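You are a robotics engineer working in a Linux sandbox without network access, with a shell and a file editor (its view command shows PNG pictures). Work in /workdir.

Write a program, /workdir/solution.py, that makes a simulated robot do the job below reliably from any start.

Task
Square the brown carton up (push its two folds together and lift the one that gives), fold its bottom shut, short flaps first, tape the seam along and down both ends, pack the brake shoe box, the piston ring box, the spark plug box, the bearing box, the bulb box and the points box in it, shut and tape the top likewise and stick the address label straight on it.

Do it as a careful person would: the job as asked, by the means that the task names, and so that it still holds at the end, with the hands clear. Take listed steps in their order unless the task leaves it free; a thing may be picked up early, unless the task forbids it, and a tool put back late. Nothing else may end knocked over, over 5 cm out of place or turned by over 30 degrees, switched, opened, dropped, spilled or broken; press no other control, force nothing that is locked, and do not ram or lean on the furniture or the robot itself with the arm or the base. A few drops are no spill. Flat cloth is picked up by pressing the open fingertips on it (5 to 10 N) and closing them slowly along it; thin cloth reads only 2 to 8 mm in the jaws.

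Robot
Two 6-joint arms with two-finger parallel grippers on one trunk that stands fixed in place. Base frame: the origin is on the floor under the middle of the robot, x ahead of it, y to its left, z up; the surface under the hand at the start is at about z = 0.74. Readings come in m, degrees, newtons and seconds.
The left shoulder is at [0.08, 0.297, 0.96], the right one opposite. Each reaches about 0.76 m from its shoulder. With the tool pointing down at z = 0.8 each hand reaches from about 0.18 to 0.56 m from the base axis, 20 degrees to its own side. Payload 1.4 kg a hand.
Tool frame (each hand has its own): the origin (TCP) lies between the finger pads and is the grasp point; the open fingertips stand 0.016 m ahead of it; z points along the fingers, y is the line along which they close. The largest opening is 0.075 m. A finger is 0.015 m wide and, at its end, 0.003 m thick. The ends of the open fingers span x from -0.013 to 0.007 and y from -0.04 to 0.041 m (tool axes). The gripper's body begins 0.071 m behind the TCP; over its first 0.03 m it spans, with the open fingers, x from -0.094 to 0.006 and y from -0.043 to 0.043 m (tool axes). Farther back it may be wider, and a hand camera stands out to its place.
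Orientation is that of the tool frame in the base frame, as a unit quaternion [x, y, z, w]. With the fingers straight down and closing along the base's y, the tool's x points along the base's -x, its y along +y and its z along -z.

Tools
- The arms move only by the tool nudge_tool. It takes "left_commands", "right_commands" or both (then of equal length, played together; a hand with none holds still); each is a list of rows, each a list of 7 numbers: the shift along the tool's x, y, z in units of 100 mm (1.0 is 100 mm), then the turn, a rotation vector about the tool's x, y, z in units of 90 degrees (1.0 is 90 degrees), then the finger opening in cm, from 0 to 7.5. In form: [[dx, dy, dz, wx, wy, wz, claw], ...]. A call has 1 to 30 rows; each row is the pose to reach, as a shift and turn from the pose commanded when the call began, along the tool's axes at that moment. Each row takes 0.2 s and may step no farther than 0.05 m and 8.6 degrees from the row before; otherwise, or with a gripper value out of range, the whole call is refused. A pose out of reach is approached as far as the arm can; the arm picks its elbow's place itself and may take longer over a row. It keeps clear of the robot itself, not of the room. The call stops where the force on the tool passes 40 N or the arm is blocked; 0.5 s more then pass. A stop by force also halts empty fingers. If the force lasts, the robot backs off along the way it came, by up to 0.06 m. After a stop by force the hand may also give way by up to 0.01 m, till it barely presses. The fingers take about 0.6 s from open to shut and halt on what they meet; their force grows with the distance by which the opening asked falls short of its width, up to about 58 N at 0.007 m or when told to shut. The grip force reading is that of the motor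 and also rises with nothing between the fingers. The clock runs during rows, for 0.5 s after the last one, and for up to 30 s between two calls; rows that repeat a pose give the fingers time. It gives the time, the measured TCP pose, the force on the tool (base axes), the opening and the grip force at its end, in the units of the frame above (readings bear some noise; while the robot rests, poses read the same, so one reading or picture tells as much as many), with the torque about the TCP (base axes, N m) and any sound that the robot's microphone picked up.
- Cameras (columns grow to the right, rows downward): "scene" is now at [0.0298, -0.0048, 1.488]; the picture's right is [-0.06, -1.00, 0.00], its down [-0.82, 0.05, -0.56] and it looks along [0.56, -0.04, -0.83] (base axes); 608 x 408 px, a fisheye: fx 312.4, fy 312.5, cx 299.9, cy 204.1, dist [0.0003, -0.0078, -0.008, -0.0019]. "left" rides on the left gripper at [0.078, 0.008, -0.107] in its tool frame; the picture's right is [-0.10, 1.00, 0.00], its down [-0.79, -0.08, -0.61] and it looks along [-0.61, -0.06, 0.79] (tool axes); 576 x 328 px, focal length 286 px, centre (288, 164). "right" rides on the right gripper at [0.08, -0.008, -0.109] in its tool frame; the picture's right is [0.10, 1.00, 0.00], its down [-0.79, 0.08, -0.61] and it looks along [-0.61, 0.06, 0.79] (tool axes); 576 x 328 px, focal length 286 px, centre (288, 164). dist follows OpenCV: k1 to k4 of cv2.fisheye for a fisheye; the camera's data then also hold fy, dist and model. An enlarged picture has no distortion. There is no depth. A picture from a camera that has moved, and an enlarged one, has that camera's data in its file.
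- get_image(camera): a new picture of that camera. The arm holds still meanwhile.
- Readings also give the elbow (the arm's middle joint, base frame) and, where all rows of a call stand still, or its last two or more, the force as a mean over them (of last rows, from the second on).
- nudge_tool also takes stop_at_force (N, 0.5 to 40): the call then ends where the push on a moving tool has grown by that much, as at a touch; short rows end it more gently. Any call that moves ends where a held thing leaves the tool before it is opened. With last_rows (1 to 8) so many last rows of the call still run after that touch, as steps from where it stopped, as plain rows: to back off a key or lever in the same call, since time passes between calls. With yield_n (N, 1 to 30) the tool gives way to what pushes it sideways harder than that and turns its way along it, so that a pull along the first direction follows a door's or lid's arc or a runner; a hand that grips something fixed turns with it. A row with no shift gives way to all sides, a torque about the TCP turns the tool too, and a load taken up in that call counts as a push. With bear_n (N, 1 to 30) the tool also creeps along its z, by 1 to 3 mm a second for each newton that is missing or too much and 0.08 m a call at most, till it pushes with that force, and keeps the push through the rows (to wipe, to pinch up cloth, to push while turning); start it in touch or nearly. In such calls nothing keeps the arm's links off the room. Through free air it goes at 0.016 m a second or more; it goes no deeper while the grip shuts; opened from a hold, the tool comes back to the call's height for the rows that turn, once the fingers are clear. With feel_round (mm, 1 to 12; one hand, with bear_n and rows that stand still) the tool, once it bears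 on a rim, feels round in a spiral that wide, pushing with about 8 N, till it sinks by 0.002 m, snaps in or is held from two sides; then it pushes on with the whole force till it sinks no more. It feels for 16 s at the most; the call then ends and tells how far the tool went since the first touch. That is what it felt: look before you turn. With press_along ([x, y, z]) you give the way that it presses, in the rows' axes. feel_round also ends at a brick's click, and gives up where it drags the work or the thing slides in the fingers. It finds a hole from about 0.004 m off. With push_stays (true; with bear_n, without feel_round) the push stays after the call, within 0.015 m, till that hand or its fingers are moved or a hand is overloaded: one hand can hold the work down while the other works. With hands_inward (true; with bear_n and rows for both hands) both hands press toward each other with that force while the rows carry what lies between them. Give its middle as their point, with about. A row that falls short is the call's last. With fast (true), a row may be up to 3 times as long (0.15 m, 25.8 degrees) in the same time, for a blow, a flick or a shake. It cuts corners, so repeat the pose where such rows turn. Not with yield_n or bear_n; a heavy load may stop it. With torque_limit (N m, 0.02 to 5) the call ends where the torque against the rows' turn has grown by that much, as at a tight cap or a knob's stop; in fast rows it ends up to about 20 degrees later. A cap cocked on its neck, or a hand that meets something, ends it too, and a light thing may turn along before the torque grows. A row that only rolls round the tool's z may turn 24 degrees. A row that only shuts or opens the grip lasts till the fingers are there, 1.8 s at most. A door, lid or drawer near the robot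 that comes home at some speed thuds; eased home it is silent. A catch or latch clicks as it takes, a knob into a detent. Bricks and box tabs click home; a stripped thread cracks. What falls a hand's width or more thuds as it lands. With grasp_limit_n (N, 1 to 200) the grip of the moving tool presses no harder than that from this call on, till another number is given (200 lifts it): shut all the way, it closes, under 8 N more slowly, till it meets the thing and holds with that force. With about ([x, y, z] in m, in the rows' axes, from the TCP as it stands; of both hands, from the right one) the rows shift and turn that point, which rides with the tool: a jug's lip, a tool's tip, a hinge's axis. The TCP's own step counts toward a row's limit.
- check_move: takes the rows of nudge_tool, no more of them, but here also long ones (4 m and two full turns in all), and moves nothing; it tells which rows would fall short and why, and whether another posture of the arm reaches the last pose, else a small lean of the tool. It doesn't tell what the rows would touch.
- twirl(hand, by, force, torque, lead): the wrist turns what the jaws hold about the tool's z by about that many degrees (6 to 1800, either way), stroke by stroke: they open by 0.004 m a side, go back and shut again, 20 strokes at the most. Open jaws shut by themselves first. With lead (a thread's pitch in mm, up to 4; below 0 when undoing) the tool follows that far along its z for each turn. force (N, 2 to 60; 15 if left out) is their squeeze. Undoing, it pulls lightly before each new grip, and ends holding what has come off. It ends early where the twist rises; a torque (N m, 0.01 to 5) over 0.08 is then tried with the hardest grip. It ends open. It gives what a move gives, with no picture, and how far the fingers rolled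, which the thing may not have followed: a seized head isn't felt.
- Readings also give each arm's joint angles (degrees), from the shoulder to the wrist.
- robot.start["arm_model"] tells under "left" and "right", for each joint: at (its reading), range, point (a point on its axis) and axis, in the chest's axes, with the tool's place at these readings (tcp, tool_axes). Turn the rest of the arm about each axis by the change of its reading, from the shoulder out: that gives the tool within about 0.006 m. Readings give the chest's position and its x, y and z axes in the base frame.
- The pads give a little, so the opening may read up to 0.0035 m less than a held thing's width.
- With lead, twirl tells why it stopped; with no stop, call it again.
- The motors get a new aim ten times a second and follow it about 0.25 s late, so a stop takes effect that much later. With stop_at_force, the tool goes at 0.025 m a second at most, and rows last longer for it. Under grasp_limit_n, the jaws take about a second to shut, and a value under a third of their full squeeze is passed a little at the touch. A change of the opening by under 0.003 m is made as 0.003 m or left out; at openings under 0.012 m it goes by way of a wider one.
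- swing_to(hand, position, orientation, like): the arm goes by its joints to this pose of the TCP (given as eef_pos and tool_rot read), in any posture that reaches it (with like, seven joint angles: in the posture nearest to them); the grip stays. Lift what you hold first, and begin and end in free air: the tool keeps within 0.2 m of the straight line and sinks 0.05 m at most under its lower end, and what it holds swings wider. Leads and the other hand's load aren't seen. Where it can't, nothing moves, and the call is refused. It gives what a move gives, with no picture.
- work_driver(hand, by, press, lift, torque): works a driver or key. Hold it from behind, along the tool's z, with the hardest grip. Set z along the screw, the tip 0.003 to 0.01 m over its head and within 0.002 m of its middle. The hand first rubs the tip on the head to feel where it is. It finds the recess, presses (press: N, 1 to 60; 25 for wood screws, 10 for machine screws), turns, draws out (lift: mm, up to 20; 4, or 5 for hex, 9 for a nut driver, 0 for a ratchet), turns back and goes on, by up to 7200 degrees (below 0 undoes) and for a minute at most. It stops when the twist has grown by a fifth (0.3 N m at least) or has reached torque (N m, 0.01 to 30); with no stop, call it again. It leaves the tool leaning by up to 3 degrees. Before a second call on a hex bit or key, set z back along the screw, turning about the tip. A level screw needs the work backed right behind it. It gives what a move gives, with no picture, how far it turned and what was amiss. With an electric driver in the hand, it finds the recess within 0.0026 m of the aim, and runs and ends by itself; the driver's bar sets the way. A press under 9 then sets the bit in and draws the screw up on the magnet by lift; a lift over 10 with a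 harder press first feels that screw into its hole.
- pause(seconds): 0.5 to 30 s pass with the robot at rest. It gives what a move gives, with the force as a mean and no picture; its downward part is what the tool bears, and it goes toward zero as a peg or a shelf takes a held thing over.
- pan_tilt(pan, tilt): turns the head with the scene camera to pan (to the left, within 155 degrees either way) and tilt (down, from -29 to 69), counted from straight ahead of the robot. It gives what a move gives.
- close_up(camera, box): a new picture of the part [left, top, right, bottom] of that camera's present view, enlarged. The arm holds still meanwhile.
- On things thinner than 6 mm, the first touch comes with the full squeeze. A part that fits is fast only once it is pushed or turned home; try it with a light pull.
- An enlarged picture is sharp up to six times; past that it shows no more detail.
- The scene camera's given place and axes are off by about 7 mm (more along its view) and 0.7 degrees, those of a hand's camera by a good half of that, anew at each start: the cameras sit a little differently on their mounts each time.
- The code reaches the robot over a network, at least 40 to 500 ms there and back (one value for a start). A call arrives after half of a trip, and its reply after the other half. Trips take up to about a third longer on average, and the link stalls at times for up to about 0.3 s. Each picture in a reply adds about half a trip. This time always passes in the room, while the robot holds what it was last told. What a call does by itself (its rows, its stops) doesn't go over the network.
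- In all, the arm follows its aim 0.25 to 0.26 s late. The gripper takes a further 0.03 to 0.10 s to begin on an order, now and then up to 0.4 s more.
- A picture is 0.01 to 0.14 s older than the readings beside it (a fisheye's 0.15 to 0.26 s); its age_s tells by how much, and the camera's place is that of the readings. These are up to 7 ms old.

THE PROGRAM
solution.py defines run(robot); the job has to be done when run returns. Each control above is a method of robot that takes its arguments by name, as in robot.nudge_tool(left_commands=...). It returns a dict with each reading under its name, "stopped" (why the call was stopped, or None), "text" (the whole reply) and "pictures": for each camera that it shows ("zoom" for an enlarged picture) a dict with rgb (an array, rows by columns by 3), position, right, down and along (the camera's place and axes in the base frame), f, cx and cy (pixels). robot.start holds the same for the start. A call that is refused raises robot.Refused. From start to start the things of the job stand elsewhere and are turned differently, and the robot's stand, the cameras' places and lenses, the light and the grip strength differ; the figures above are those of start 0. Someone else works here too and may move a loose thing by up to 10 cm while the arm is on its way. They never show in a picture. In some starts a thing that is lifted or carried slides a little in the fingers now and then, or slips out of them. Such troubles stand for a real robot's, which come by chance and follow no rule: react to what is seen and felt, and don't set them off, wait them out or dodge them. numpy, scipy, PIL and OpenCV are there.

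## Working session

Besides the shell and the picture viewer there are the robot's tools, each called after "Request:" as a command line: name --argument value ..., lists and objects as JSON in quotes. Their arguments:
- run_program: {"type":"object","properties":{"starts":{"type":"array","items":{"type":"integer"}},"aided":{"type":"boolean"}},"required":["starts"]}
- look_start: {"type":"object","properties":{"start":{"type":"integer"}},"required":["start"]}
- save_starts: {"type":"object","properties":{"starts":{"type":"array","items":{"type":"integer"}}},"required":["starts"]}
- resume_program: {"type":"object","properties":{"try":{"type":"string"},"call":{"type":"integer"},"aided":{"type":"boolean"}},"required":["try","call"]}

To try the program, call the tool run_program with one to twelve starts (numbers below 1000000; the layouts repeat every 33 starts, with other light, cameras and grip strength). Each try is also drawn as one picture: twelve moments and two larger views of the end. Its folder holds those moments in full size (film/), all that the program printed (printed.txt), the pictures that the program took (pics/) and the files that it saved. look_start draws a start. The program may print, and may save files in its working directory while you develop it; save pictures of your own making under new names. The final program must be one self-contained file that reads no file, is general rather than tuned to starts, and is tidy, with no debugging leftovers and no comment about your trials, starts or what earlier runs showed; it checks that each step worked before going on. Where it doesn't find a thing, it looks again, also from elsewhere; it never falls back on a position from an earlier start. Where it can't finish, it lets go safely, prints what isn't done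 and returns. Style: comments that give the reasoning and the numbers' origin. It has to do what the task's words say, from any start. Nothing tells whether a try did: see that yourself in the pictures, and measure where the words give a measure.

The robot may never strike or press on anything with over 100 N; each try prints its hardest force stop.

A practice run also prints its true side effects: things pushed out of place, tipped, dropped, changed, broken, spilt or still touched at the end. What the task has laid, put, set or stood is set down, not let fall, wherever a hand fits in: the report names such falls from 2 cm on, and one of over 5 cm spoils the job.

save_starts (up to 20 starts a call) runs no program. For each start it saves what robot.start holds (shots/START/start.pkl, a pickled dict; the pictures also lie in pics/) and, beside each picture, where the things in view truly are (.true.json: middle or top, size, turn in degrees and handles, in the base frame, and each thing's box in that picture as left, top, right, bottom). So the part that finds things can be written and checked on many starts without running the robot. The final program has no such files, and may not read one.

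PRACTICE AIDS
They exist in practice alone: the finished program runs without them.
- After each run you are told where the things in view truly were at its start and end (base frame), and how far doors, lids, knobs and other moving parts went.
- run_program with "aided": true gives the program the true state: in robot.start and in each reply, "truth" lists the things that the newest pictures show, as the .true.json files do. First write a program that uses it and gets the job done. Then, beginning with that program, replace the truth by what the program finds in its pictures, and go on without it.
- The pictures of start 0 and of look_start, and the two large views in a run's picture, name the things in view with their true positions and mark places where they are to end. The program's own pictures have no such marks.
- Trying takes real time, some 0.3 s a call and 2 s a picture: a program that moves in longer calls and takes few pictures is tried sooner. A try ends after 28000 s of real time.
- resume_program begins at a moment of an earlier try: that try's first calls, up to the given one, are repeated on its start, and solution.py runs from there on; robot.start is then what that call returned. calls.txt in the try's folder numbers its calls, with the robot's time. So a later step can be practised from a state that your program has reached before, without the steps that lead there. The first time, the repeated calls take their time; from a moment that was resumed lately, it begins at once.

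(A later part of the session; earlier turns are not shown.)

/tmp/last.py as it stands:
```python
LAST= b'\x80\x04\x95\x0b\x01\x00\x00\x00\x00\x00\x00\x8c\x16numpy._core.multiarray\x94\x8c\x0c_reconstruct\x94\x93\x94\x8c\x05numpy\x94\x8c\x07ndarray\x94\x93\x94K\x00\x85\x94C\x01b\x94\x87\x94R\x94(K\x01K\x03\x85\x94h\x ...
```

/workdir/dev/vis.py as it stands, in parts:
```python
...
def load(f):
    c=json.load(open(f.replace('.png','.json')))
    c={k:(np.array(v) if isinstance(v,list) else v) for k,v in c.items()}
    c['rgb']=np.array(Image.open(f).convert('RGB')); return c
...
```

```bash
cd /workdir/dev; cat h1.py h3.py
```

```text
HS=(('left',1),('right',-1))
def lerp(a,b,t): return np.array(a,float)+(np.array(b,float)-a)*t
def turn_short(B,C,y0,C1,y1,top):
    def pose(s,t,half,F=0,up=0):
        R0=rot(Z,y0+(y1-y0)*t); R=rot(Z,(y0+(y1-y0)*t)*.5)@rot(Y,-25)@rot(X,-s*50)@DOWN@rot(Z,s*-20); h='left' if s>0 else 'right'
        return pushed(h,tip(lerp(C,C1,t)+R0[:,1]*s*half+Z*(top-.035+up),R),R,-R0[:,1]*s*F)+(0,)
    B.go(**{h:[pose(s,0,.16,up=.04),pose(s,0,.13)] for h,s in HS})
    B.go(**{h:[pose(s,0,.113),pose(s,0,.113,3),pose(s,.5,.113,3),pose(s,1,.113,3),pose(s,1,.113,3),pose(s,1,.135)] for h,s in HS},v=.008,w=3)
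    B.go(**{h:pose(s,1,.17,up=.08) for h,s in HS})
def turn_long(B,C,y0,C1,y1,top):
    def pose(s,t,half,up=0):
        y=y0+(y1-y0)*t; R0=rot(Z,y); k=(y-20)/48
        R=ypr(*(lerp((-89,61,-100),(-90,45,-97),k) if s>0 else lerp((0,45,45),(45,42,56),k)))
        return tip(lerp(C,C1,t)+R0@V(half,.08,0)*s+Z*(top-.03+up),R),R,0
    def pre(s):
        p,R,g=pose(s,0,.105,.06); return p+rot(Z,y0)[:,1]*s*.08,R,g
    for h,s in HS: B.joint(h,*pre(s))
    B.go(**{h:pose(s,0,.105) for h,s in HS})
    B.go(**{h:[pose(s,t,.078) for t in np.linspace(0,1,5)] for h,s in HS},v=.008,w=3,hold=2)
    B.go(**{h:[pose(s,1,.11),pose(s,1,.125,.07)] for h,s in HS})
def long_flaps(B,C,R0,top):
    def pose(s,a,out=0,F=0):
        k=np.clip(a/88,0,1); R=ypr(*(lerp((-76,52,-117),(-75,49,-92),k) if s>0 else lerp((83,44,124),(86,47,86),k)))
        n=Z*cs(a)[1]+R0[:,0]*s*cs(a)[0]; return pushed('left' if s>0 else 'right',tip(flap_pt(C,R0,top,X*s,.076,a,.05)+out,R),R,-n*F)+(0,)
    for h,s in HS: B.joint(h,*pose(s,0,R0[:,0]*s*.05))
    B.go(**{h:[pose(s,a,F=np.interp(a,[-10,20,90],[0,3,5])) for a in np.linspace(-10,90,9)] for h,s in HS},v=.012,hold=18); B.pic('scene'); tr(B,'held'); B.st()
    B.go(**{h:[pose(s,a) for a in (80,50,20)]+[pose(s,20,R0[:,0]*s*.05+Z*.04)] for h,s in HS},v=.02); B.pic('scene'); tr(B,'free')
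def state(B):
    B.pic('scene'); T=B.truth['brown carton']; y=T['yaw']+90; R0=rot(Z,y); tr(B)
    return V(*T['centre'][:2],0)+R0[:,0]*.0765,y,R0
def sf_pose(C,R0,top,s,a,F=0,r=.054):
    h='left' if s>0 else 'right'; g=np.interp(a,[0,60,100,150],[55,38,18,2]); b=np.interp(a,[0,100],[25,14] if s<0 else [-10,8])
    R=R0@rot(Y,-b)@rot(X,-s*g)@DOWN
    d=R0[:,1]*s; n=Z*cs(a)[1]+d*cs(a)[0]
    return pushed(h,tip(flap_pt(C,R0,top-.004,Y*s,.111,a,r)-R0[:,0]*.022,R),R,-n*F)+(0,)
def short_flaps(B,C,R0,top,a0=-25):
    def arc(A,F=0,**k): B.go(**{h:[sf_pose(C,R0,top,s,a,F) for a in A] for h,s in HS},**k)
    for h,s in HS: B.joint(h,*sf_pose(C,R0,top,s,a0))
    arc(np.linspace(a0+10,154,10),3.5,v=.02); B.read(B.r.pause(seconds=4)); B.pic('scene'); tr(B,'deep'); B.st()
    arc(np.linspace(150,45,6),v=.02); tr(B,'back')
    B.go(**{h:(B.a[h].cp+R0[:,1]*s*.06+Z*.04,) for h,s in HS})
def lf_R(s,a):
    k=np.clip(a/88,0,1); return ypr(*(lerp((-76,52,-117),(-75,49,-92),k) if s>0 else lerp((83,44,124),(86,47,86),k)))
HN={1:'left',-1:'right'}
def press(s,P,R,F=V(0,0,0),g=0): return pushed(HN[s],tip(P,R),R,F)+(g,)
def fold_long(B,C,R0,top,s,first):
    d=R0[:,0]*s; back=C-d*.08+Z*(top-.012); Rb=lf_R(-s,0)
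    def pt(a,r): return flap_pt(C,R0,top,X*s,.076,a,r)
    A={HN[s]:press(s,pt(0,.058)+d*.03,lf_R(s,0)),HN[-s]:press(-s,back-d*.03,Rb)}
    if first:
        for h in A: B.joint(h,*A[h])
    B.go(**A)
    P=[];Q=[]
    for a,r,F in ((0,.058,0),(8,.058,7),(20,.06,8),(35,.062,7),(50,.058,6),(70,.054,6),(90,.05,6)):
        n=Z*cs(a)[1]+d*cs(a)[0]; dn=Z*F*.3*cs(a)[0]
        P.append(press(s,pt(a,r),lf_R(s,a),-n*F-dn)); Q.append(press(-s,back,Rb,d*F*cs(a)[0]))
    B.go(**{HN[s]:P,HN[-s]:Q},v=.008,hold=15); B.pic('scene'); tr(B,'held')
    B.go(**{HN[s]:[press(s,pt(a,.055),lf_R(s,a)) for a in (70,45,20)]+[press(s,pt(0,.058)+d*.03,lf_R(s,0))],HN[-s]:[press(-s,back-d*.03,Rb)]*4},v=.02); tr(B,'free')
def hold1(C,R0,top,up=0,F=0,a=.07):
    R=R0@ypr(-90,42,0); return pushed('left',tip(C+R0[:,1]*a+Z*(top+.003+up),R),R,-Z*F)+(7.5,)
def jaw_fold(B,C,R0,top):
    trim={h:0. for h,s in HS}
    def nominal(s,gam,out,hh):
        d=R0[:,0]*s
        R,w=jaw_R(d,gam,*((34,-5,-1) if s>0 else (15,1,1)))
        return tip(C+d*(.076+.003+out)+Z*(top+hh)+w*.039,R),R
    def pose(s,gam,out,hh,F=0):
        p,R=nominal(s,gam,out,hh); p1,R1=pushed(HN[s],p,R,-R0[:,0]*s*F)
        p1[2]=p[2]+.3*(p1[2]-p[2])+trim[HN[s]]
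        return p1,R1,7.5
    def both(L,**k):
        B.go(**{h:[pose(s,*x) for x in L] for h,s in HS},**k)
        for h,s in HS:
            e=B.a[h].p-nominal(s,*L[-1][:3])[0]
            trim[h]-=.7*e[2]
    for h,s in HS: B.joint(h,*pose(s,38,.075,0))
    both([(38,.052,-.004)])
    both([(38,.04,-.004,4)],v=.008)
    both([(38,.02,-.004,7)],v=.008)
    both([(38,0,-.004,10)],v=.008,hold=2)
    both([(52,0,-.015,7)],v=.008,w=3)
    both([(62,0,-.015,6)],v=.008,w=3,hold=12); B.pic('scene'); tr(B,'turned')
    both([(52,0,-.015,0),(40,.01,0),(38,.075,.02)],v=.015,w=4)
def flatten_long(B,C,R0,top):
    def pose(s,a,out=0,F=0):
        n=Z*cs(a)[1]+R0[:,0]*s*cs(a)[0]; R=lf_R(s,a)
        return pushed(HN[s],tip(flap_pt(C,R0,top,X*s,.076,a,.05)+out,R),R,-n*F)+(0,)
    for h,s in HS: B.joint(h,*pose(s,15,R0[:,0]*s*.03))
    B.go(**{h:[pose(s,a,F=np.interp(a,[20,50,90],[0,4,7])) for a in np.linspace(20,90,7)] for h,s in HS},v=.012,hold=18); B.pic('scene'); tr(B,'held'); B.st()
    B.go(**{h:[pose(s,a) for a in (80,60,40)]+[pose(s,40,R0[:,0]*s*.07+Z*.03)] for h,s in HS},v=.02)
def take_gun(B):
    B.joint('left',V(.25,.45,.98),DOWN,7.5)
    B.joint('right',V(.2,-.42,1.0),DOWN,6)
    z=zoom_at(B,'scene',V(.47,-.33,.77),.45)
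    hd,yaw,hub=find_gun(z,V(.47,-.33)); print(hd,yaw,hub)
    G=rot(Z,yaw); R=G@gripR(0,0); p=hd+G[:,0]*.04
    B.go(right=[(p+Z*.2,R),(p+Z*.07,R,6)],hold=2)
    B.go(right=(p,R,6),v=.015,hold=2)
    B.go(right=(None,None,0),hold=4); B.st('grip','r')
    B.go(right=(p+Z*.1,R),v=.015)
    G=rot(Z,-80); p=V(.35,-.27,.769)
    B.go(right=[(p+Z*.1,G@gripR(0,0)),(p+Z*.04,None)])
    B.go(right=(p+Z*.003,None),v=.008,hold=2)
    B.go(right=(None,None,6),hold=3); B.go(right=(p+Z*.14,None))
    B.joint('right',V(.25,-.4,.98),DOWN); B.pic('scene')
    T=B.truth['red tape gun']; print(T); G=rot(Z,T['yaw']); p=V(*T['centre'])+G@GRIP; R=G@gripR(15,1); p[2]=.757
    B.joint('right',p-R[:,2]*.12,R); B.go(right=(p,R),v=.015,hold=2)
    B.go(right=(None,None,0),hold=4); gt(B,'grip')
    B.go(right=(p+Z*.2,None),v=.02,hold=2); B.pic('scene'); gt(B,'lift')
def park_gun(B):
    G=rot(Z,-80); R=G@gripR(15,1); p=V(.35,-.29,.759)
    B.joint('right',p+Z*.2,R,0); B.go(right=(p+Z*.06,R),hold=2); gt(B,'above')
    B.go(right=(p+Z*.003,R),v=.008,hold=3); gt(B,'down')
    B.go(right=(None,None,6),hold=3); B.go(right=(p-R[:,2]*.13,R))
def turn_cw(B,C,y0,C1,y1,top):
    def pose(s,t,half,up=0):
        y=y0+(y1-y0)*t; R0=rot(Z,y)
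        T=((-65,57,-69),(-77,57,-122),(-61,39,-130)) if s>0 else ((93,53,151),(91,59,123),(94,71,14))
        T=((-77,55,-100),(-77,55,-115),(-61,39,-130)) if s>0 else ((90,58,90),(91,60,80),(94,68,50))
        R=ypr(*[np.interp(y,(15,40,66),[t[i] for t in T]) for i in range(3)])
        return tip(lerp(C,C1,t)+R0@V(.05,half,0)*s+Z*(top-.037+up),R),R,0
    for h,s in HS: B.joint(h,*pose(s,0,.135,.055))
    B.go(**{h:pose(s,0,.13) for h,s in HS})
    B.go(**{h:[pose(s,t,.113) for t in np.linspace(0,1,7)] for h,s in HS},v=.008,w=3,hold=2)
    B.go(**{h:[pose(s,1,.14),pose(s,1,.16,.02)] for h,s in HS})
def pinch_R(s,b): return rot(Y,-b)@rot(X,-s*45)@DOWN@rot(Z,-s*40)
def quarter(B,C,R0,off,z0,zmax,z1,dx=0,F=6,n=14,dy=0):
    ax,ay=R0[:,0],R0[:,1]
    def pose(s,x,z,b,w,F=0):
        R=pinch_R(s,b*.75+5); return press(s,C+ax*x+Z*z+ay*(s*w+dy*np.clip((40-b)/58,0,1)),R,-ay*s*F+Z*.4*(F>0))
    def both(L,**k): B.go(**{h:[pose(s,*x) for x in L] for h,s in HS},**k)
    def show(t):
        if QUIET and t not in ('free','low'): return
        B.pic('scene'); T=B.truth['brown carton']; o=''
        for h,s in HS:
            w=V(*B.truth['brown carton %s wall'%h]['centre']); a=B.a[h]; d=(a.p+a.R[:,2]*.016-w); c,sn=cs(T['tilt']-TL); x,z=d@ax,d[2]
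            o+=' %s %d,%d,%d F%.1f'%(h[0],(x*c-z*sn)*1e3,(x*sn+z*c)*1e3,d@ay*s*1e3,a.f@ay*s)
        print(t,T['centre'],T['yaw'],T['tilt'],o)
    TL=B.truth['brown carton']['tilt']
    for h,s in HS: B.joint(h,*pose(s,off,z0+.03,40,.16))
    both([(off,z0,40,.135)],hold=1)
    both([(off,z0,40,.113),(off,z0,40,.112,F)],v=.008,hold=2); show('pinch')
    for t in np.arange(1,n+1)/n:
        both([(off+dx*t,z0+(zmax-z0)*np.sin(min(1,t*1.5)*np.pi/2),40-58*t,.112,F)],v=.006,w=3); show('%.2f'%t)
    both([(off+dx,z1+.02,-18,.112,F)],v=.01); show('low')
    both([(off+dx,z1-.003,-18,.112,F)],v=.006,hold=2); show('down')
    both([(off+dx,z1,-18,.125),(off+dx,z1+.02,-18,.16)],v=.01); show('free')
BOX={'brake shoe box':(.11,.052,.036),'piston ring box':(.056,.056,.018),'spark plug box':(.09,.026,.026),'bearing box':(.054,.054,.022),'bulb box':(.07,.04,.038),'points box':(.055,.038,.024)}
def boxof(B,n):
    t=B.truth[n]; return V(*t['centre']),rot(Z,t['yaw']),V(*BOX[n])/2
def walls(B):
    B.pic('scene'); l,r=(V(*B.truth['brown carton %s wall'%h]['centre']) for h in ('left','right'))
    C=(l+r)/2*[1,1,0]; y=B.truth['brown carton']['yaw']+90; y=(y+90)%180-90; return C,y,rot(Z,y)
def grasps(h,box,obs):
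    c,Rb,hs=box; out=[]
    for k in range(4):
        Rk=Rb@rot(Z,90*k); half=hs[[k%2,1-k%2,2]]
        if half[1]>.03: continue
        for b in range(-10,61,10):
          for sh in (0,.5):
            R=Rk@rot(Y,-b)@DOWN; p=c-Rk[:,0]*half[0]*sh*min(1,.04/half[0]); p[2]=max(.74+.022,c[2]+half[2]-.004)-.012*(1-cs(b)[0])
            o=round(min(.075,2*half[1]+.025),3); S,m=body(h,p,R,o); m=min(m,body(h,p+Z*.05,R,o)[1])
            g=min([boxdist(S,x).min() for x in obs]+[(S[6:,2]-S[6:,3]-.74).min()+.005])
            out.append((min(m/8,g/.008,1.5)-b*.004-sh*.2,p,R,o,m,g,b))
    return max(out,key=lambda o:o[0])
def via(B,h,p,R,g,z=.97):
    a=B.a[h]; q0=ikf(h,a.cp,a.cR)[0]; q1=ikf(h,p,R)[0]; W=[]
    for t in np.linspace(0,1,11)[1:]:
        pp,RR=fk(h,q0+(q1-q0)*t); W.append((pp,RR,g))
    B.go(**{h:W},v=.04,w=8)
def transfer(B,n,spot,obs):
    h='left'; box=boxof(B,n); sc,p,R,o,m,g,b=grasps(h,box,obs+[boxof(B,k) for k in BOX if k!=n and k in B.truth]); print(n,'grasp',round(sc,2),round(m),round(g,3),b)
    via(B,h,p+Z*.06-R[:,2]*.05,R,o*100); B.go(left=(p+Z*.03-R[:,2]*.02,R),hold=1); e=(B.L.cp-B.L.p)*[1,1,0]; B.go(left=(p+e,R),v=.01,hold=1)
    B.go(left=(None,None,0),hold=5,grasp_limit_n=15); pg,Rg=B.L.p.copy(),B.L.R.copy(); B.st('grip','l')
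    B.go(left=(p+Z*.07-R[:,2]*.04,R),v=.015)
    def at(y): T=rot(Z,y); return V(spot[0],spot[1],box[0][2])+T@(p-box[0]),T@R
    y=max(range(-180,180,10),key=lambda y:min(30,body(h,*at(y))[1])-abs(y)*.02); p1,R1=at(y)
    via(B,h,p1+Z*.08,R1,0); B.go(left=(p1+Z*.02,R1),hold=1); B.go(left=(p1-Z*.002,R1),v=.008,hold=1); B.go(left=(None,None,o*100),hold=2); B.go(left=(p1+Z*.06-R1[:,2]*.05,R1))
    via(B,h,V(.25,.45,.98),DOWN,7); B.pic('scene'); print(B.truth[n]['centre'],B.truth[n]['yaw'])
def eased(h,P,R):
    ax=np.cross(-Z,unit((P-V(.06,.3 if h=='left' else -.3,0))*[1,1,0]))
    for a in range(0,60,2):
        T=rot(ax,a)@R
        if body(h,tip(P,T),T)[1]>6: break
    return tip(P,T),T
def pack(B,n,C,R0,u,lean,zb,bp=10,beta=4,w=-.043,depth=.012,inset=.016):
    h='left'; c,Rb,hs=boxof(B,n); top=c[2]+hs[2]
    def cand(k):
        Rk=Rb@rot(Z,90*k); R=Rk@rot(Y,bp)@DOWN; return tip(V(c[0],c[1],top-depth)-Rk[:,0]*(hs[0]-inset),R),R
    p,R=max((cand(k) for k in ((0,1,2,3) if hs[0]==hs[1] else (0,2))),key=lambda x:min(25,body(h,*x)[1])+10*x[1][0,0]*-1); o=min(7.5,hs[1]*200+2.4)
    via(B,h,p+Z*.08,R,o); B.go(left=(p+Z*.03,R),hold=1); e=B.L.cp-B.L.p; B.go(left=(p+e,R),v=.008,hold=2)
    B.go(left=(None,None,0),hold=5,grasp_limit_n=20); B.st('grip','l')
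    B.go(left=(p+Z*.08,R),v=.015,hold=1); B.pic('scene'); t=B.truth[n]; print('lifted',np.round((V(*t['centre'])-B.L.p)@B.L.R*1e3),t['tilt'],B.L.open)
    R=R0@rot(X,lean)@rot(Y,beta)@DOWN; e=V(0,0,0)
    def at(z):
        k=np.interp(z,[.80,.96],[0,1]); p,T=eased(h,C+R0@V(w,u*(1-.3*k),0)+Z*z,R); return p+e,T
    via(B,h,*eased(h,V(.3,.26,.96),DOWN),0); via(B,h,*at(.96),0); B.go(left=at(.96),hold=1); e+=(B.L.cp-B.L.p)*[1,1,0]
    for zs in ((.93,.9,.87),(.85,.83,zb+.015),(zb,)):
        B.go(left=[at(z) for z in zs],v=.012,w=4,hold=1); e+=(B.L.cp-e-B.L.p)*.7
    B.st('in','l'); zoom_at(B,'scene',C+Z*.85,.32); t0=B.truth[n]
    B.go(left=(None,None,hs[1]*200+.7),hold=3); B.go(left=[at(z) for z in (.83,.87,.9,.93,.96)],v=.015); via(B,h,V(.25,.4,.98),DOWN,7); zoom_at(B,'scene',C+Z*.85,.32); t=B.truth[n]
    print(n,np.round((V(*t0['centre'])-C)@R0*1e3),t0['tilt'],'->',np.round((V(*t['centre'])-C)@R0*1e3),t['tilt'],t['yaw'])
def labR(az,tau,psi=0): return rot(Z,az)@rot(Y,tau)@rot(Z,psi)@frame(X,y=Z)
def lab(B,tag):
    t=B.truth['address label']; print(tag,B.t,{k:v for k,v in t.items() if k not in('name','box')},B.Rt.p,B.Rt.open)
```

```bash
cd /workdir; sed -n '/^def run/,$p' runs/033_start6/solution.py; echo ------; sed -n '/^def run/,$p' runs/036_start6/solution.py; echo -----; cat dev/h2.py; cat dev/lay.py dev/vis.py dev/last.py dev/mont.py dev/crop.py
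```

```text
def run(robot):
    B=Bot(robot); top=.917; C,y,R0=state(B); H=y+90; A=hdir(H); B.scam=B.pic('scene'); b=.024
    def to(a,h,lam,Fa=0,Fz=0,v=.006,**k):
        B.go(right=gun_cmd(C+A*a+Z*(top+h)+R0[:,0]*b,H,lam,A*Fa-Z*Fz),v=v,w=3,**k); P,G=roller_of(B.Rt)
        m=V((P-C)@A,P[2]-top)
        print(np.round((a,h,lam,Fa,Fz),3),'->',np.round((*m,(P-C)@R0[:,0]),3),'lam %.0f'%np.degrees(np.arcsin(G[2,1])),'F',np.round((B.Rt.f@A,B.Rt.f[2]),1))
        return m
    def z(a=-.1): zoom_at(B,'scene',C+A*a+Z*(top),.3); tr(B)
    to(-.145,-.05,0,v=.02); to(-.128,-.05,0); aw=to(-.128,-.05,0,5,hold=3)[0]
    h=-.015; m=to(aw,h,0,4)
    while m[0]<aw+.006 and h<.03:
        h+=.004; m=to(aw,h,0,3)
    to(max(m[0],aw+.015),m[1],0,1,2); m=to(max(m[0],aw+.025),.014,0,0,4); z()
    m=to(0,.014,5,0,4); ht=m[1]; z(-.05)
    B.go(left=[hold1(C,R0,top,0,0)[:2]+(3.5,),hold1(C,R0,top,.04,0,.11)[:2]+(3.5,)],v=.01); z(0)
    R=ypr(-85,49,-118); P=C+A*.07+R0[:,0]*.06+Z*top
    B.go(left=(B.L.cp+R0[:,0]*.08,None,0)); B.joint('left',*press(1,P+Z*.04+R0[:,0]*.02,R)); B.go(left=[press(1,P,R),press(1,P,R,-Z*9)],v=.008); z(0)
------
def run(robot):
    B=Bot(robot); top=.917; C,y,R0=state(B); H=y+90; A=hdir(H); B.scam=B.pic('scene'); b=.024; trim=V(0,0,0); out=[]
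    B.notes=lambda r:[]
    def to(a,h,lam,Fa=0,Fz=0,v=.006,**k):
        t=V(a,h,b)+trim
        r=B.go(right=gun_cmd(C+A*t[0]+Z*(top+t[1])+R0[:,0]*t[2],H,lam,A*Fa-Z*Fz),v=v,w=3,**k); P,G=roller_of(B.Rt)
        m=V((P-C)@A,P[2]-top,(P-C)@R0[:,0]); trim[:]+=.5*(V(a,h,b)-m)*V(Fa==0,Fz==0,1)
        out.append('%d,%d,%d'%tuple(np.round(m*1e3))+''.join(' '+w.upper()*r['text'].count(w) for w in ('rip\n','snap') if w in r['text'] and 0)+''.join(' '+l[7:].upper() for l in r['text'].split('\n') if l.startswith('heard')))
        return m
    def z(a=.1): zoom_at(B,'scene',C+A*a+Z*(top),.3)
    for a in np.arange(0,.096,.006): m=to(a,.014,5+a*450,0,5.5)
    ht=m[1]; print(' | '.join(out)); out.clear()
    to(.094,ht+.002,48); to(.122,ht+.002,48); to(.122,ht-.026,48); to(.118,ht-.026,48)
    for F in (1.5,3,4.5,5.5): m=to(.112,ht-.026,48,-F)
    print(' | '.join(out)); out.clear()
    for h in np.arange(.03,.085,.004): to(.112,ht-h,48,-5.5)
    print(' | '.join(out)); out.clear()
    to(.116,-.06,48,0,0)
    for d in (.02,.04,.06,.08,.1,.12): to(.112+d,-.06+d*.3,48-d*300)
    print(' | '.join(out)); out.clear()
    B.go(left=[press(1,C+A*.07+R0[:,0]*.06+Z*(top+.01),ypr(-85,49,-118)),press(1,C+A*.07+R0[:,0]*.12+Z*(top+.05),ypr(-85,49,-118))]); to(.19,.08,10,v=.02); to(0,.08,0,v=.02); z()
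-----
def run(robot):
    B=Bot(robot); B.Rt.cg=0; top=.917
    B.joint('left',V(.25,.45,.98),DOWN,0)
    park_gun(B); B.joint('right',V(.3,-.3,.98),DOWN,0)
    C,y,R0=state(B); t=B.truth['address label']; az=t['yaw']+90; A=hdir(az); L=V(*t['centre'])
    turn_cw(B,C,y,V(.44,.04,0),-3,top); C,y,R0=state(B)
    if y>6: turn_short(B,C,y,V(.42,.04,0),-5,top); C,y,R0=state(B)
    R=labR(az,30); E=L-A*.040
    via(B,'right',V(.33,-.35,1.0),labR(30,45),3)
    via(B,'right',tip(E-A*.05+Z*.08,R),R,3); B.go(right=(tip(E-A*.045+Z*.002,R),R),hold=1); e=B.Rt.cp-B.Rt.p; B.go(right=(B.Rt.cp+e,R),hold=1)
    B.go(right=(tip(E+e,R),R,2.2),v=.008,hold=1)
    B.go(right=(None,None,0),hold=4,grasp_limit_n=20)
    B.go(right=(tip(E+e-A*.1+Z*.12,R),R),v=.008,hold=1); B.pic('right'); lab(B,'off')
    R=labR(y+90,30); P=lambda u,h,w=-.028:C+R0@V(w,u,0)+Z*(top+h)
    via(B,'right',tip(P(-.12,.11),R),R,0); B.go(right=(tip(P(-.025,.095),R),R),hold=2); e=B.Rt.cp-B.Rt.p
    def z(tag):
        zoom_at(B,'scene',P(0,0),.28); t=B.truth['address label']; print(tag,np.round((V(*t['centre'])-P(0,0,0))@R0*1e3),t['yaw']-y,t['tilt'],t['foot_top_z'],np.round((B.Rt.p+B.Rt.R[:,2]*.016-P(0,0,0))@R0*1e3))
    for u,h in ((-.025,.07),(-.035,.05),(-.045,.025),(-.05,.008)):
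        B.go(right=(tip(P(u,h),R)+e,R),v=.008,hold=1); z(h)
    RL=R0@rot(X,-40)@DOWN@rot(Z,-40)
    via(B,'left',tip(P(.12,.06),RL),RL,0); B.go(left=[press(1,P(.035,.02),RL),press(1,P(.035,0),RL),press(1,P(.035,0),RL,-Z*5)],v=.012,hold=2); z('press')
    B.go(right=(None,None,1),hold=3); z('open')
    B.go(right=(B.Rt.cp-R0[:,1]*.035+Z*.004,),v=.005,hold=1); z('back')
    B.go(right=(B.Rt.cp-R0[:,1]*.07+Z*.04,),v=.01,hold=1); z('away')
    B.go(left=[press(1,P(u,0),RL,-Z*4) for u in (.02,0,-.02,-.045)],v=.008,hold=1); z('wiped')
    B.go(left=[press(1,P(-.045,.03),RL),press(1,P(.12,.06),RL)]); z('done')
import json,glob,numpy as np
def layout(s):
    T={}
    for f in sorted(glob.glob(f'/workdir/shots/{s}/pics/*.true.json')):
        d=json.load(open(f)); d=d if isinstance(d,list) else d.get('things',d)
        for t in d: T.setdefault(t['name'],t)
    return T
if __name__=='__main__':
    import pprint
    T=layout(0); 
    for n in T: print(n,{k:v for k,v in T[n].items() if k!='name'})
import json,numpy as np,cv2
from PIL import Image
exec(open('/workdir/dev/lib0.py').read())
def load(f):
    c=json.load(open(f.replace('.png','.json')))
    c={k:(np.array(v) if isinstance(v,list) else v) for k,v in c.items()}
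    c['rgb']=np.array(Image.open(f).convert('RGB')); return c
def rectify(c,z,o,yaw,ur,vr,res=.0004,grid=.02):
    u=np.arange(ur[1],ur[0],-res); v=np.arange(vr[1],vr[0],-res)
    U,W=np.meshgrid(u,v,indexing='ij'); R=rot(Z,yaw)
    P=np.array([o[0],o[1],z])+U[...,None]*R[:,0]+W[...,None]*R[:,1]
    m=project(P,c).astype(np.float32)
    im=cv2.remap(c['rgb'],m[...,0],m[...,1],cv2.INTER_CUBIC)
    if grid:
      for a in np.arange(np.ceil(ur[0]/grid),ur[1]/grid):
        r=int(round((ur[1]-a*grid)/res)); im[min(r,len(im)-1),::4]=(0,255,255); cv2.putText(im,'%d'%round(a*grid*1e3),(0,r),0,.35,(0,255,255))
      for a in np.arange(np.ceil(vr[0]/grid),vr[1]/grid):
        r=int(round((vr[1]-a*grid)/res)); im[::4,min(r,im.shape[1]-1)]=(0,255,255); cv2.putText(im,'%d'%round(a*grid*1e3),(r,10),0,.35,(0,255,255))
    return im
import pickle,sys,numpy as np
def recs(run):
    o=[]
    with open(f'/workdir/runs/{run}/log.pkl','rb') as f:
        while 1:
            try: o.append(pickle.load(f))
            except EOFError: return o
if __name__=='__main__':
    out={}
    if len(sys.argv)>1:
        t=[float(l.split()[1]) for l in open(f'/workdir/runs/{sys.argv[1]}/calls.txt') if l.split()[0]==sys.argv[2]][0]
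        for run in sys.argv[:2:-1]+[sys.argv[1]]:
            for r in recs(run):
                if r[1]<=t+.06: out[r[0]]=(r[2].tolist(),r[3].tolist(),r[9] if len(r)>9 else None)
    open('/workdir/dev/last_.py','w').write(f'LAST={out!r}\n')
import sys
from PIL import Image,ImageDraw
def mont(files,out,cols=3,w=608):
    ims=[Image.open(f).convert('RGB') for f in files]
    ims=[i.resize((w,int(i.height*w/i.width)),Image.LANCZOS) if i.width!=w else i for i in ims]
    rows=[ims[i:i+cols] for i in range(0,len(ims),cols)]
    H=sum(max(i.height for i in r) for r in rows)
    M=Image.new('RGB',(w*min(cols,len(ims)),H));y=0;k=0;d=ImageDraw.Draw(M)
    for r in rows:
        for j,i in enumerate(r):
            M.paste(i,(j*w,y)); d.text((j*w+3,y+3),files[k].split('/')[-1][:-4],fill=(255,255,0));k+=1
        y+=max(i.height for i in r)
    M.save(out)
if __name__=='__main__':
    mont(sys.argv[3:],'/workdir/v/m.png',int(sys.argv[1]),int(sys.argv[2]))
import sys
from PIL import Image,ImageDraw
b=eval(sys.argv[1]); cols=int(sys.argv[2]); w=int(sys.argv[3]); fs=sys.argv[4:]
h=int(w*(b[3]-b[1])/(b[2]-b[0])); M=Image.new('RGB',(w*min(cols,len(fs)),h*((len(fs)-1)//cols+1))); d=ImageDraw.Draw(M)
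for i,f in enumerate(fs):
    M.paste(Image.open(f).convert('RGB').crop(b).resize((w,h),Image.LANCZOS),(i%cols*w,i//cols*h)); d.text((i%cols*w+2,i//cols*h+2),f.split('/')[-1][:-4],fill=(255,255,0))
M.save('/workdir/v/m.png')
```

```bash
cd /workdir; ls runs | tr '\n' ' '; ls runs/046*; ls shots/6 shots/6/pics; python3 - <<'E'
import json
t=json.load(open('shots/6/pics/000_scene.true.json'))
for x in (t if isinstance(t,list) else t['things']): print(x)
E
```

```text
002_start1 004_start0 005_start0 006_start0 007_start6 008_start6 009_start6 010_start6 011_start6 012_start6 013_start6 014_start6 015_start6 016_start6 017_start6 018_start6 019_start6 020_start6 021_start6 022_start6 023_start6 024_start6 025_start6 026_start6 027_start6 028_start6 029_start6 030_start6 031_start6 032_start6 033_start6 034_start6 035_start6 036_start6 037_start6 038_start6 039_start6 040_start6 041_start6 042_start6 043_start6 044_start6 045_start6 046_start6 calls.txt
film
film.png
log.pkl
pics
printed.txt
solution.py
shots/6:
pics
start.pkl

shots/6/pics:
000_left.json
000_left.png
000_left.true.json
000_right.json
000_right.png
000_right.true.json
000_scene.json
000_scene.png
000_scene.true.json
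{'name': 'brown carton', 'centre': [0.428, 0.005, 0.742], 'size': [0.22, 0.101, 0.004], 'yaw': -90.0, 'tilt': 0, 'foot_top_z': [0.74, 0.743]}
{'name': 'brake shoe box', 'centre': [0.633, 0.356, 0.758], 'size': [0.11, 0.052, 0.036], 'yaw': 139.0, 'tilt': 0, 'foot_top_z': [0.74, 0.776]}
{'name': 'brown carton inside', 'top': [0.383, 0.005, 0.818], 'size': [0.208, 0.138], 'yaw': -90.0}
{'name': 'piston ring box', 'centre': [0.319, 0.185, 0.749], 'size': [0.056, 0.056, 0.018], 'yaw': -45.0, 'tilt': 0, 'foot_top_z': [0.74, 0.758], 'box': [239, 172, 269, 203]}
{'name': 'spark plug box', 'centre': [0.647, 0.238, 0.753], 'size': [0.09, 0.026, 0.026], 'yaw': -120.0, 'tilt': 0, 'foot_top_z': [0.74, 0.766], 'box': [251, 78, 278, 101]}
{'name': 'bearing box', 'centre': [0.596, -0.023, 0.751], 'size': [0.054, 0.054, 0.022], 'yaw': -162.0, 'tilt': 0, 'foot_top_z': [0.74, 0.762]}
{'name': 'bulb box', 'centre': [0.289, 0.289, 0.759], 'size': [0.07, 0.04, 0.038], 'yaw': -14.0, 'tilt': 0, 'foot_top_z': [0.74, 0.778], 'box': [198, 173, 226, 207]}
{'name': 'points box', 'centre': [0.382, 0.402, 0.752], 'size': [0.055, 0.038, 0.024], 'yaw': -140.0, 'tilt': 0, 'foot_top_z': [0.74, 0.764], 'box': [175, 146, 196, 167]}
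{'name': 'address label', 'centre': [0.543, -0.475, 0.815], 'size': [0.076, 0.114, 0.0], 'yaw': -90.0, 'tilt': 0, 'foot_top_z': [0.814, 0.816]}
{'name': 'brown carton back bottom flap', 'centre': [0.339, -0.145, 0.751], 'handles': [[0.309, -0.18, 0.751]], 'moves': 'turns', 'axis': [0.0, -1.0, 0.0], 'pivot': [0.377, -0.145, 0.751], 'now': 0.0, 'shut_open': [90.0, 0.0], 'box': [339, 181, 422, 222]}
{'name': 'brown carton front bottom flap', 'centre': [0.339, 0.005, 0.742], 'handles': [[0.309, 0.041, 0.742]], 'moves': 'turns', 'axis': [0.0, 1.0, 0.0], 'pivot': [0.377, 0.005, 0.742], 'now': 0.0, 'shut_open': [90.0, 0.0], 'box': [280, 180, 365, 212]}
{'name': 'brown carton left bottom flap', 'centre': [0.343, 0.04, 0.748], 'handles': [[0.313, 0.016, 0.749]], 'moves': 'turns', 'axis': [0.0, -1.0, 0.03], 'pivot': [0.381, 0.04, 0.748], 'now': 0.0, 'shut_open': [90.0, 0.0], 'box': [280, 171, 342, 205]}
{'name': 'brown carton left wall', 'centre': [0.428, 0.04, 0.748], 'moves': 'turns', 'axis': [-1.0, 0.0, 0.0], 'pivot': [0.428, -0.035, 0.749], 'now': 2.0, 'shut_open': [90.0, 0.0], 'box': [285, 141, 347, 178]}
{'name': 'brown carton back wall', 'centre': [0.428, -0.145, 0.751], 'moves': 'turns', 'axis': [-1.0, 0.0, 0.0], 'pivot': [0.428, -0.255, 0.749], 'now': 178.0, 'shut_open': [90.0, 0.0], 'box': [341, 146, 424, 195]}
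{'name': 'brown carton left top flap', 'centre': [0.513, 0.04, 0.748], 'handles': [[0.543, 0.04, 0.748]], 'moves': 'turns', 'axis': [0.0, 1.0, -0.03], 'pivot': [0.475, 0.04, 0.748], 'now': 0.0, 'shut_open': [90.0, 0.0], 'box': [293, 120, 337, 146]}
{'name': 'brown carton front top flap', 'centre': [0.517, 0.005, 0.742], 'handles': [[0.547, 0.005, 0.742]], 'moves': 'turns', 'axis': [0.0, -1.0, 0.0], 'pivot': [0.479, 0.005, 0.742], 'now': 0.0, 'shut_open': [90.0, 0.0]}
```

View /workdir/start0/pics/000_scene.png

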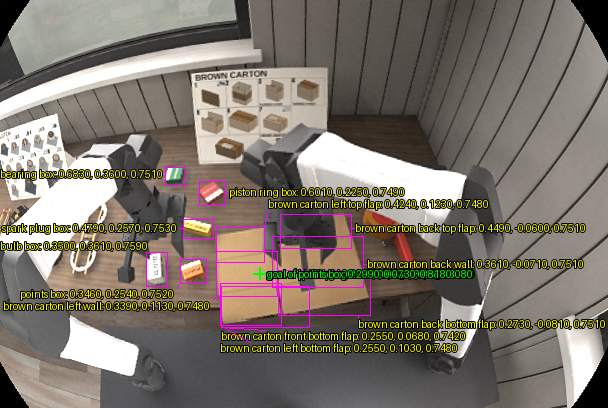

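```bash
cd /workdir; for r in 010 011 013 024 028 031 032; do echo "== $r"; sed -n '/^def run/,$p' runs/${r}_start6/solution.py; done; cat runs/046_start6/calls.txt | tail -5
```

```text
== 010
def run(robot):
    B=Bot(robot); c,R0,ax,ay=cf(B); D=R0@DOWN
    pl=c+ay*.04; pr=c-ay*.19
    B.go(left=(tip(pl+Z*.1,D),D,0),right=(tip(pr+Z*.1,D),D,0))
    B.go(left=(tip(pl-Z*.004,D),),right=(tip(pr-Z*.004,D),),v=.02); B.st()
    d=V(-.04,.02,0)
    B.go(left=(B.L.cp+d,),right=(B.Rt.cp+d,),v=.01); B.st(); tr(B,'drag')
    B.go(left=(B.L.cp+Z*.06,),right=(B.Rt.cp+Z*.06,)); tr(B)
    c,R0,ax,ay=cf(B)
    RL=R0@rot(X,-20)@DOWN; RR=R0@rot(X,15)@DOWN
    pl=c+ay*.128; pr=c-ay*.275
    B.go(left=[(tip(pl+Z*.06,RL),RL,0),(tip(pl-Z*.006,RL),)],right=[(tip(pr+Z*.06,RR),RR,0),(tip(pr-Z*.006,RR),)],v=.02); B.st()
    B.go(left=(tip(c+ay*.112-Z*.003,RL),),right=(tip(c-ay*.258-Z*.002,RR),),v=.005); B.st(); tr(B)
    B.pic('scene')
    h=c-ay*.11+Z*.002
    for a in (3,6,10,20,30,45,60,75,90):
        RR=R0@rot(X,15+min(a,45)*.6)@DOWN; RL=R0@rot(X,-20-min(a,60)*.4)@DOWN
        p=h+.140*(-ay*np.cos(np.radians(a))+Z*np.sin(np.radians(a)))-ay*.002
        B.go(right=(tip(p,RR),RR),left=(tip(c+ay*.112-Z*.002,RL),RL),v=.008); B.st(a,'r'); tr(B)
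        if a in (20,60,90): B.pic('scene')
    B.go(right=(B.Rt.cp-ay*.03,),v=.008); tr(B,'back')
    B.go(right=(B.Rt.cp-ay*.03,),v=.008); tr(B,'back')
    B.go(right=(B.Rt.cp-ay*.06,),v=.008); tr(B,'back')
    B.pic('scene'); tr(B)
== 011
def run(robot):
    B=Bot(robot); c,R0,ax,ay=cf(B); tr(B)
    h=c-ay*.11+Z*.002
    def at(a,r): return h+r*(-ay*cs(a)[0]+Z*cs(a)[1])
    RR=B.Rt.cR
    RL=R0@rot(X,-58)@DOWN
    B.go(left=(tip(c+ay*.112+Z*.004,RL),RL),v=.008); tr(B); B.st('','l')
    for a in (100,110,118):
        B.go(right=(tip(at(a,.135),RR),RR),v=.008); tr(B,a); B.st('','r')
    for amax in (125,140,155,168):
        RR=R0@rot(X,25)@DOWN
        B.go(right=(tip(at(amax-3,.125),RR),RR),left=(tip(c+ay*.26+Z*.09,RL),RL) if amax>125 else (B.L.cp,),v=.008); tr(B,amax);B.st('','r')
        B.go(right=(tip(at(amax+3,.125),RR),RR),v=.008); tr(B,amax)
        B.go(right=[(tip(at(a,.135),RR),RR) for a in np.linspace(amax,45,8)],v=.01); tr(B,'back')
        B.read(robot.pause(seconds=3)); tr(B,'3s')
        B.go(left=(tip(c+ay*.112+Z*.004,RL),RL),v=.02)
        B.go(right=[(tip(at(a,.135),RR),RR) for a in np.linspace(45,118,8)],v=.01); tr(B,'118')
    B.pic('scene')
== 013
def run(robot):
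    B=Bot(robot); c,R0,ax,ay=cf(B); tr(B)
    H=(('left',1),('right',-1)); ro=-40
    P0=c+Z*.077-ax*.025
    def both(P,b,w): return {h:(tip(P+ay*s*w,R0@squeeze_pose(s,b,ro)),R0@squeeze_pose(s,b,ro),0) for h,s in H}
    B.go(left=(B.L.cp+ay*.02+Z*.03,),right=(B.Rt.cp+Z*.02,))
    B.go(**both(P0+Z*.02,65,.15)); B.go(**both(P0,65,.13))
    B.go(**both(P0,65,.098),v=.01)
    for t in (10,30,50,70,85):
        P=P0+ax*(.0*t/90)+Z*(.135*np.sin(np.radians(min(90,t*1.8))))
        B.go(**both(P,65-t,.098)|{},v=.015,w=5); tr(B,t)
    B.st()
    P[2]=.885
    B.go(**both(P,-15,.098),v=.005,w=5); B.st(t); tr(B)
    B.go(**both(P,-15,.14),v=.01); tr(B)
    B.pic('scene'); tr(B)
    for t in B.last['truth']:
        if 'carton' in t['name']: print(t['name'][13:],t.get('centre'),t.get('pivot'),t.get('axis'))
== 024
def run(robot):
    B=Bot(robot); top=.917; C,y,R0=state(B); W=V(.41,.03,0)
    short_flaps(B,C,R0,top,40); C,y,R0=state(B)
    turn_long(B,C,y,W,66,top); C,y,R0=state(B)
    long_flaps(B,C,R0,top); C,y,R0=state(B)
    B.joint('right',V(.3,-.3,.98),DOWN,6)
    B.joint('left',*hold1(C,R0,top,.09)); B.go(left=hold1(C,R0,top,.04)); B.go(left=hold1(C,R0,top,0,10),v=.008,hold=3); B.st('','l'); state(B)
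== 028
def run(robot):
    B=Bot(robot); top=.917; C,y,R0=state(B)
    jaw_fold(B,C,R0,top); C,y,R0=state(B)
== 031
def run(robot):
    B=Bot(robot); top=.917; C,y,R0=state(B); H=y+90; A=hdir(H)
    B.go(left=hold1(C,R0,top,0,13)[:2]+(3.5,),v=.005,hold=6); B.st('','l'); C,y,R0=state(B); B.scam=B.pic('scene')
    def to(a,h,lam,F=V(0,0,0),v=.006,**k):
        B.go(right=gun_cmd(C+A*a+Z*(top+h),H,lam,F),v=v,w=3,**k); P,G=roller_of(B.Rt)
        print((a,h,lam),'roller',np.round(((P-C)@A,(P-C)@R0[:,0],P[2]-top),3),'lam %.0f'%np.degrees(np.arcsin(G[2,1])),'F',np.round((B.Rt.f@A,B.Rt.f[2]),1),'FL',np.round((B.L.f@A,B.L.f[2]),1))
    def z(a=-.1): zoom_at(B,'scene',C+A*a+Z*(top),.2); tr(B)
    to(-.145,-.045,0,v=.02); to(-.125,-.045,0); to(-.123,-.045,0,A*4,hold=3); z()
    to(-.123,-.02,0,A*4); to(-.123,0,0,A*4); z()
    to(-.118,.009,0,(A-Z)*3); to(-.11,.012,0,-Z*5+A*2); z()
    to(-.08,.012,0,-Z*5+A*2); z(); to(-.04,.012,3,-Z*5+A*2); z(-.08); 
== 032
def run(robot):
    B=Bot(robot); top=.917; C,y,R0=state(B); H=y+90; A=hdir(H); B.scam=B.pic('scene'); b=.02
    def to(a,h,lam,F=V(0,0,0),v=.006,**k):
        B.go(right=gun_cmd(C+A*a+Z*(top+h)+R0[:,0]*b,H,lam,F),v=v,w=3,**k); P,G=roller_of(B.Rt)
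        print((a,h,lam),'roller',np.round(((P-C)@A,(P-C)@R0[:,0],P[2]-top),3),'lam %.0f'%np.degrees(np.arcsin(G[2,1])),'F',np.round((B.Rt.f@A,B.Rt.f[2]),1),'FL',np.round((B.L.f@A,B.L.f[2]),1))
    def z(a=-.1): zoom_at(B,'scene',C+A*a+Z*(top),.2); tr(B)
    to(-.145,-.045,0,v=.02); to(-.128,-.045,0); to(-.128,-.045,0,A*4,hold=3)
    to(-.128,-.02,0,A*4); to(-.128,0.01,0,A*3); z(); B.pic('left')
    to(-.122,.025,0,A*2); to(-.105,.025,0,A*2); z()
    to(-.10,.015,0,-Z*5+A*1); z(); to(-.07,.015,0,-Z*5+A*2); z(); to(-.03,.015,3,-Z*5+A*2); z(-.08); B.pic('left')
251 461.3 s close_up
252 464.9 s nudge_tool
253 465.1 s close_up
254 467.5 s nudge_tool
255 467.7 s close_up
```

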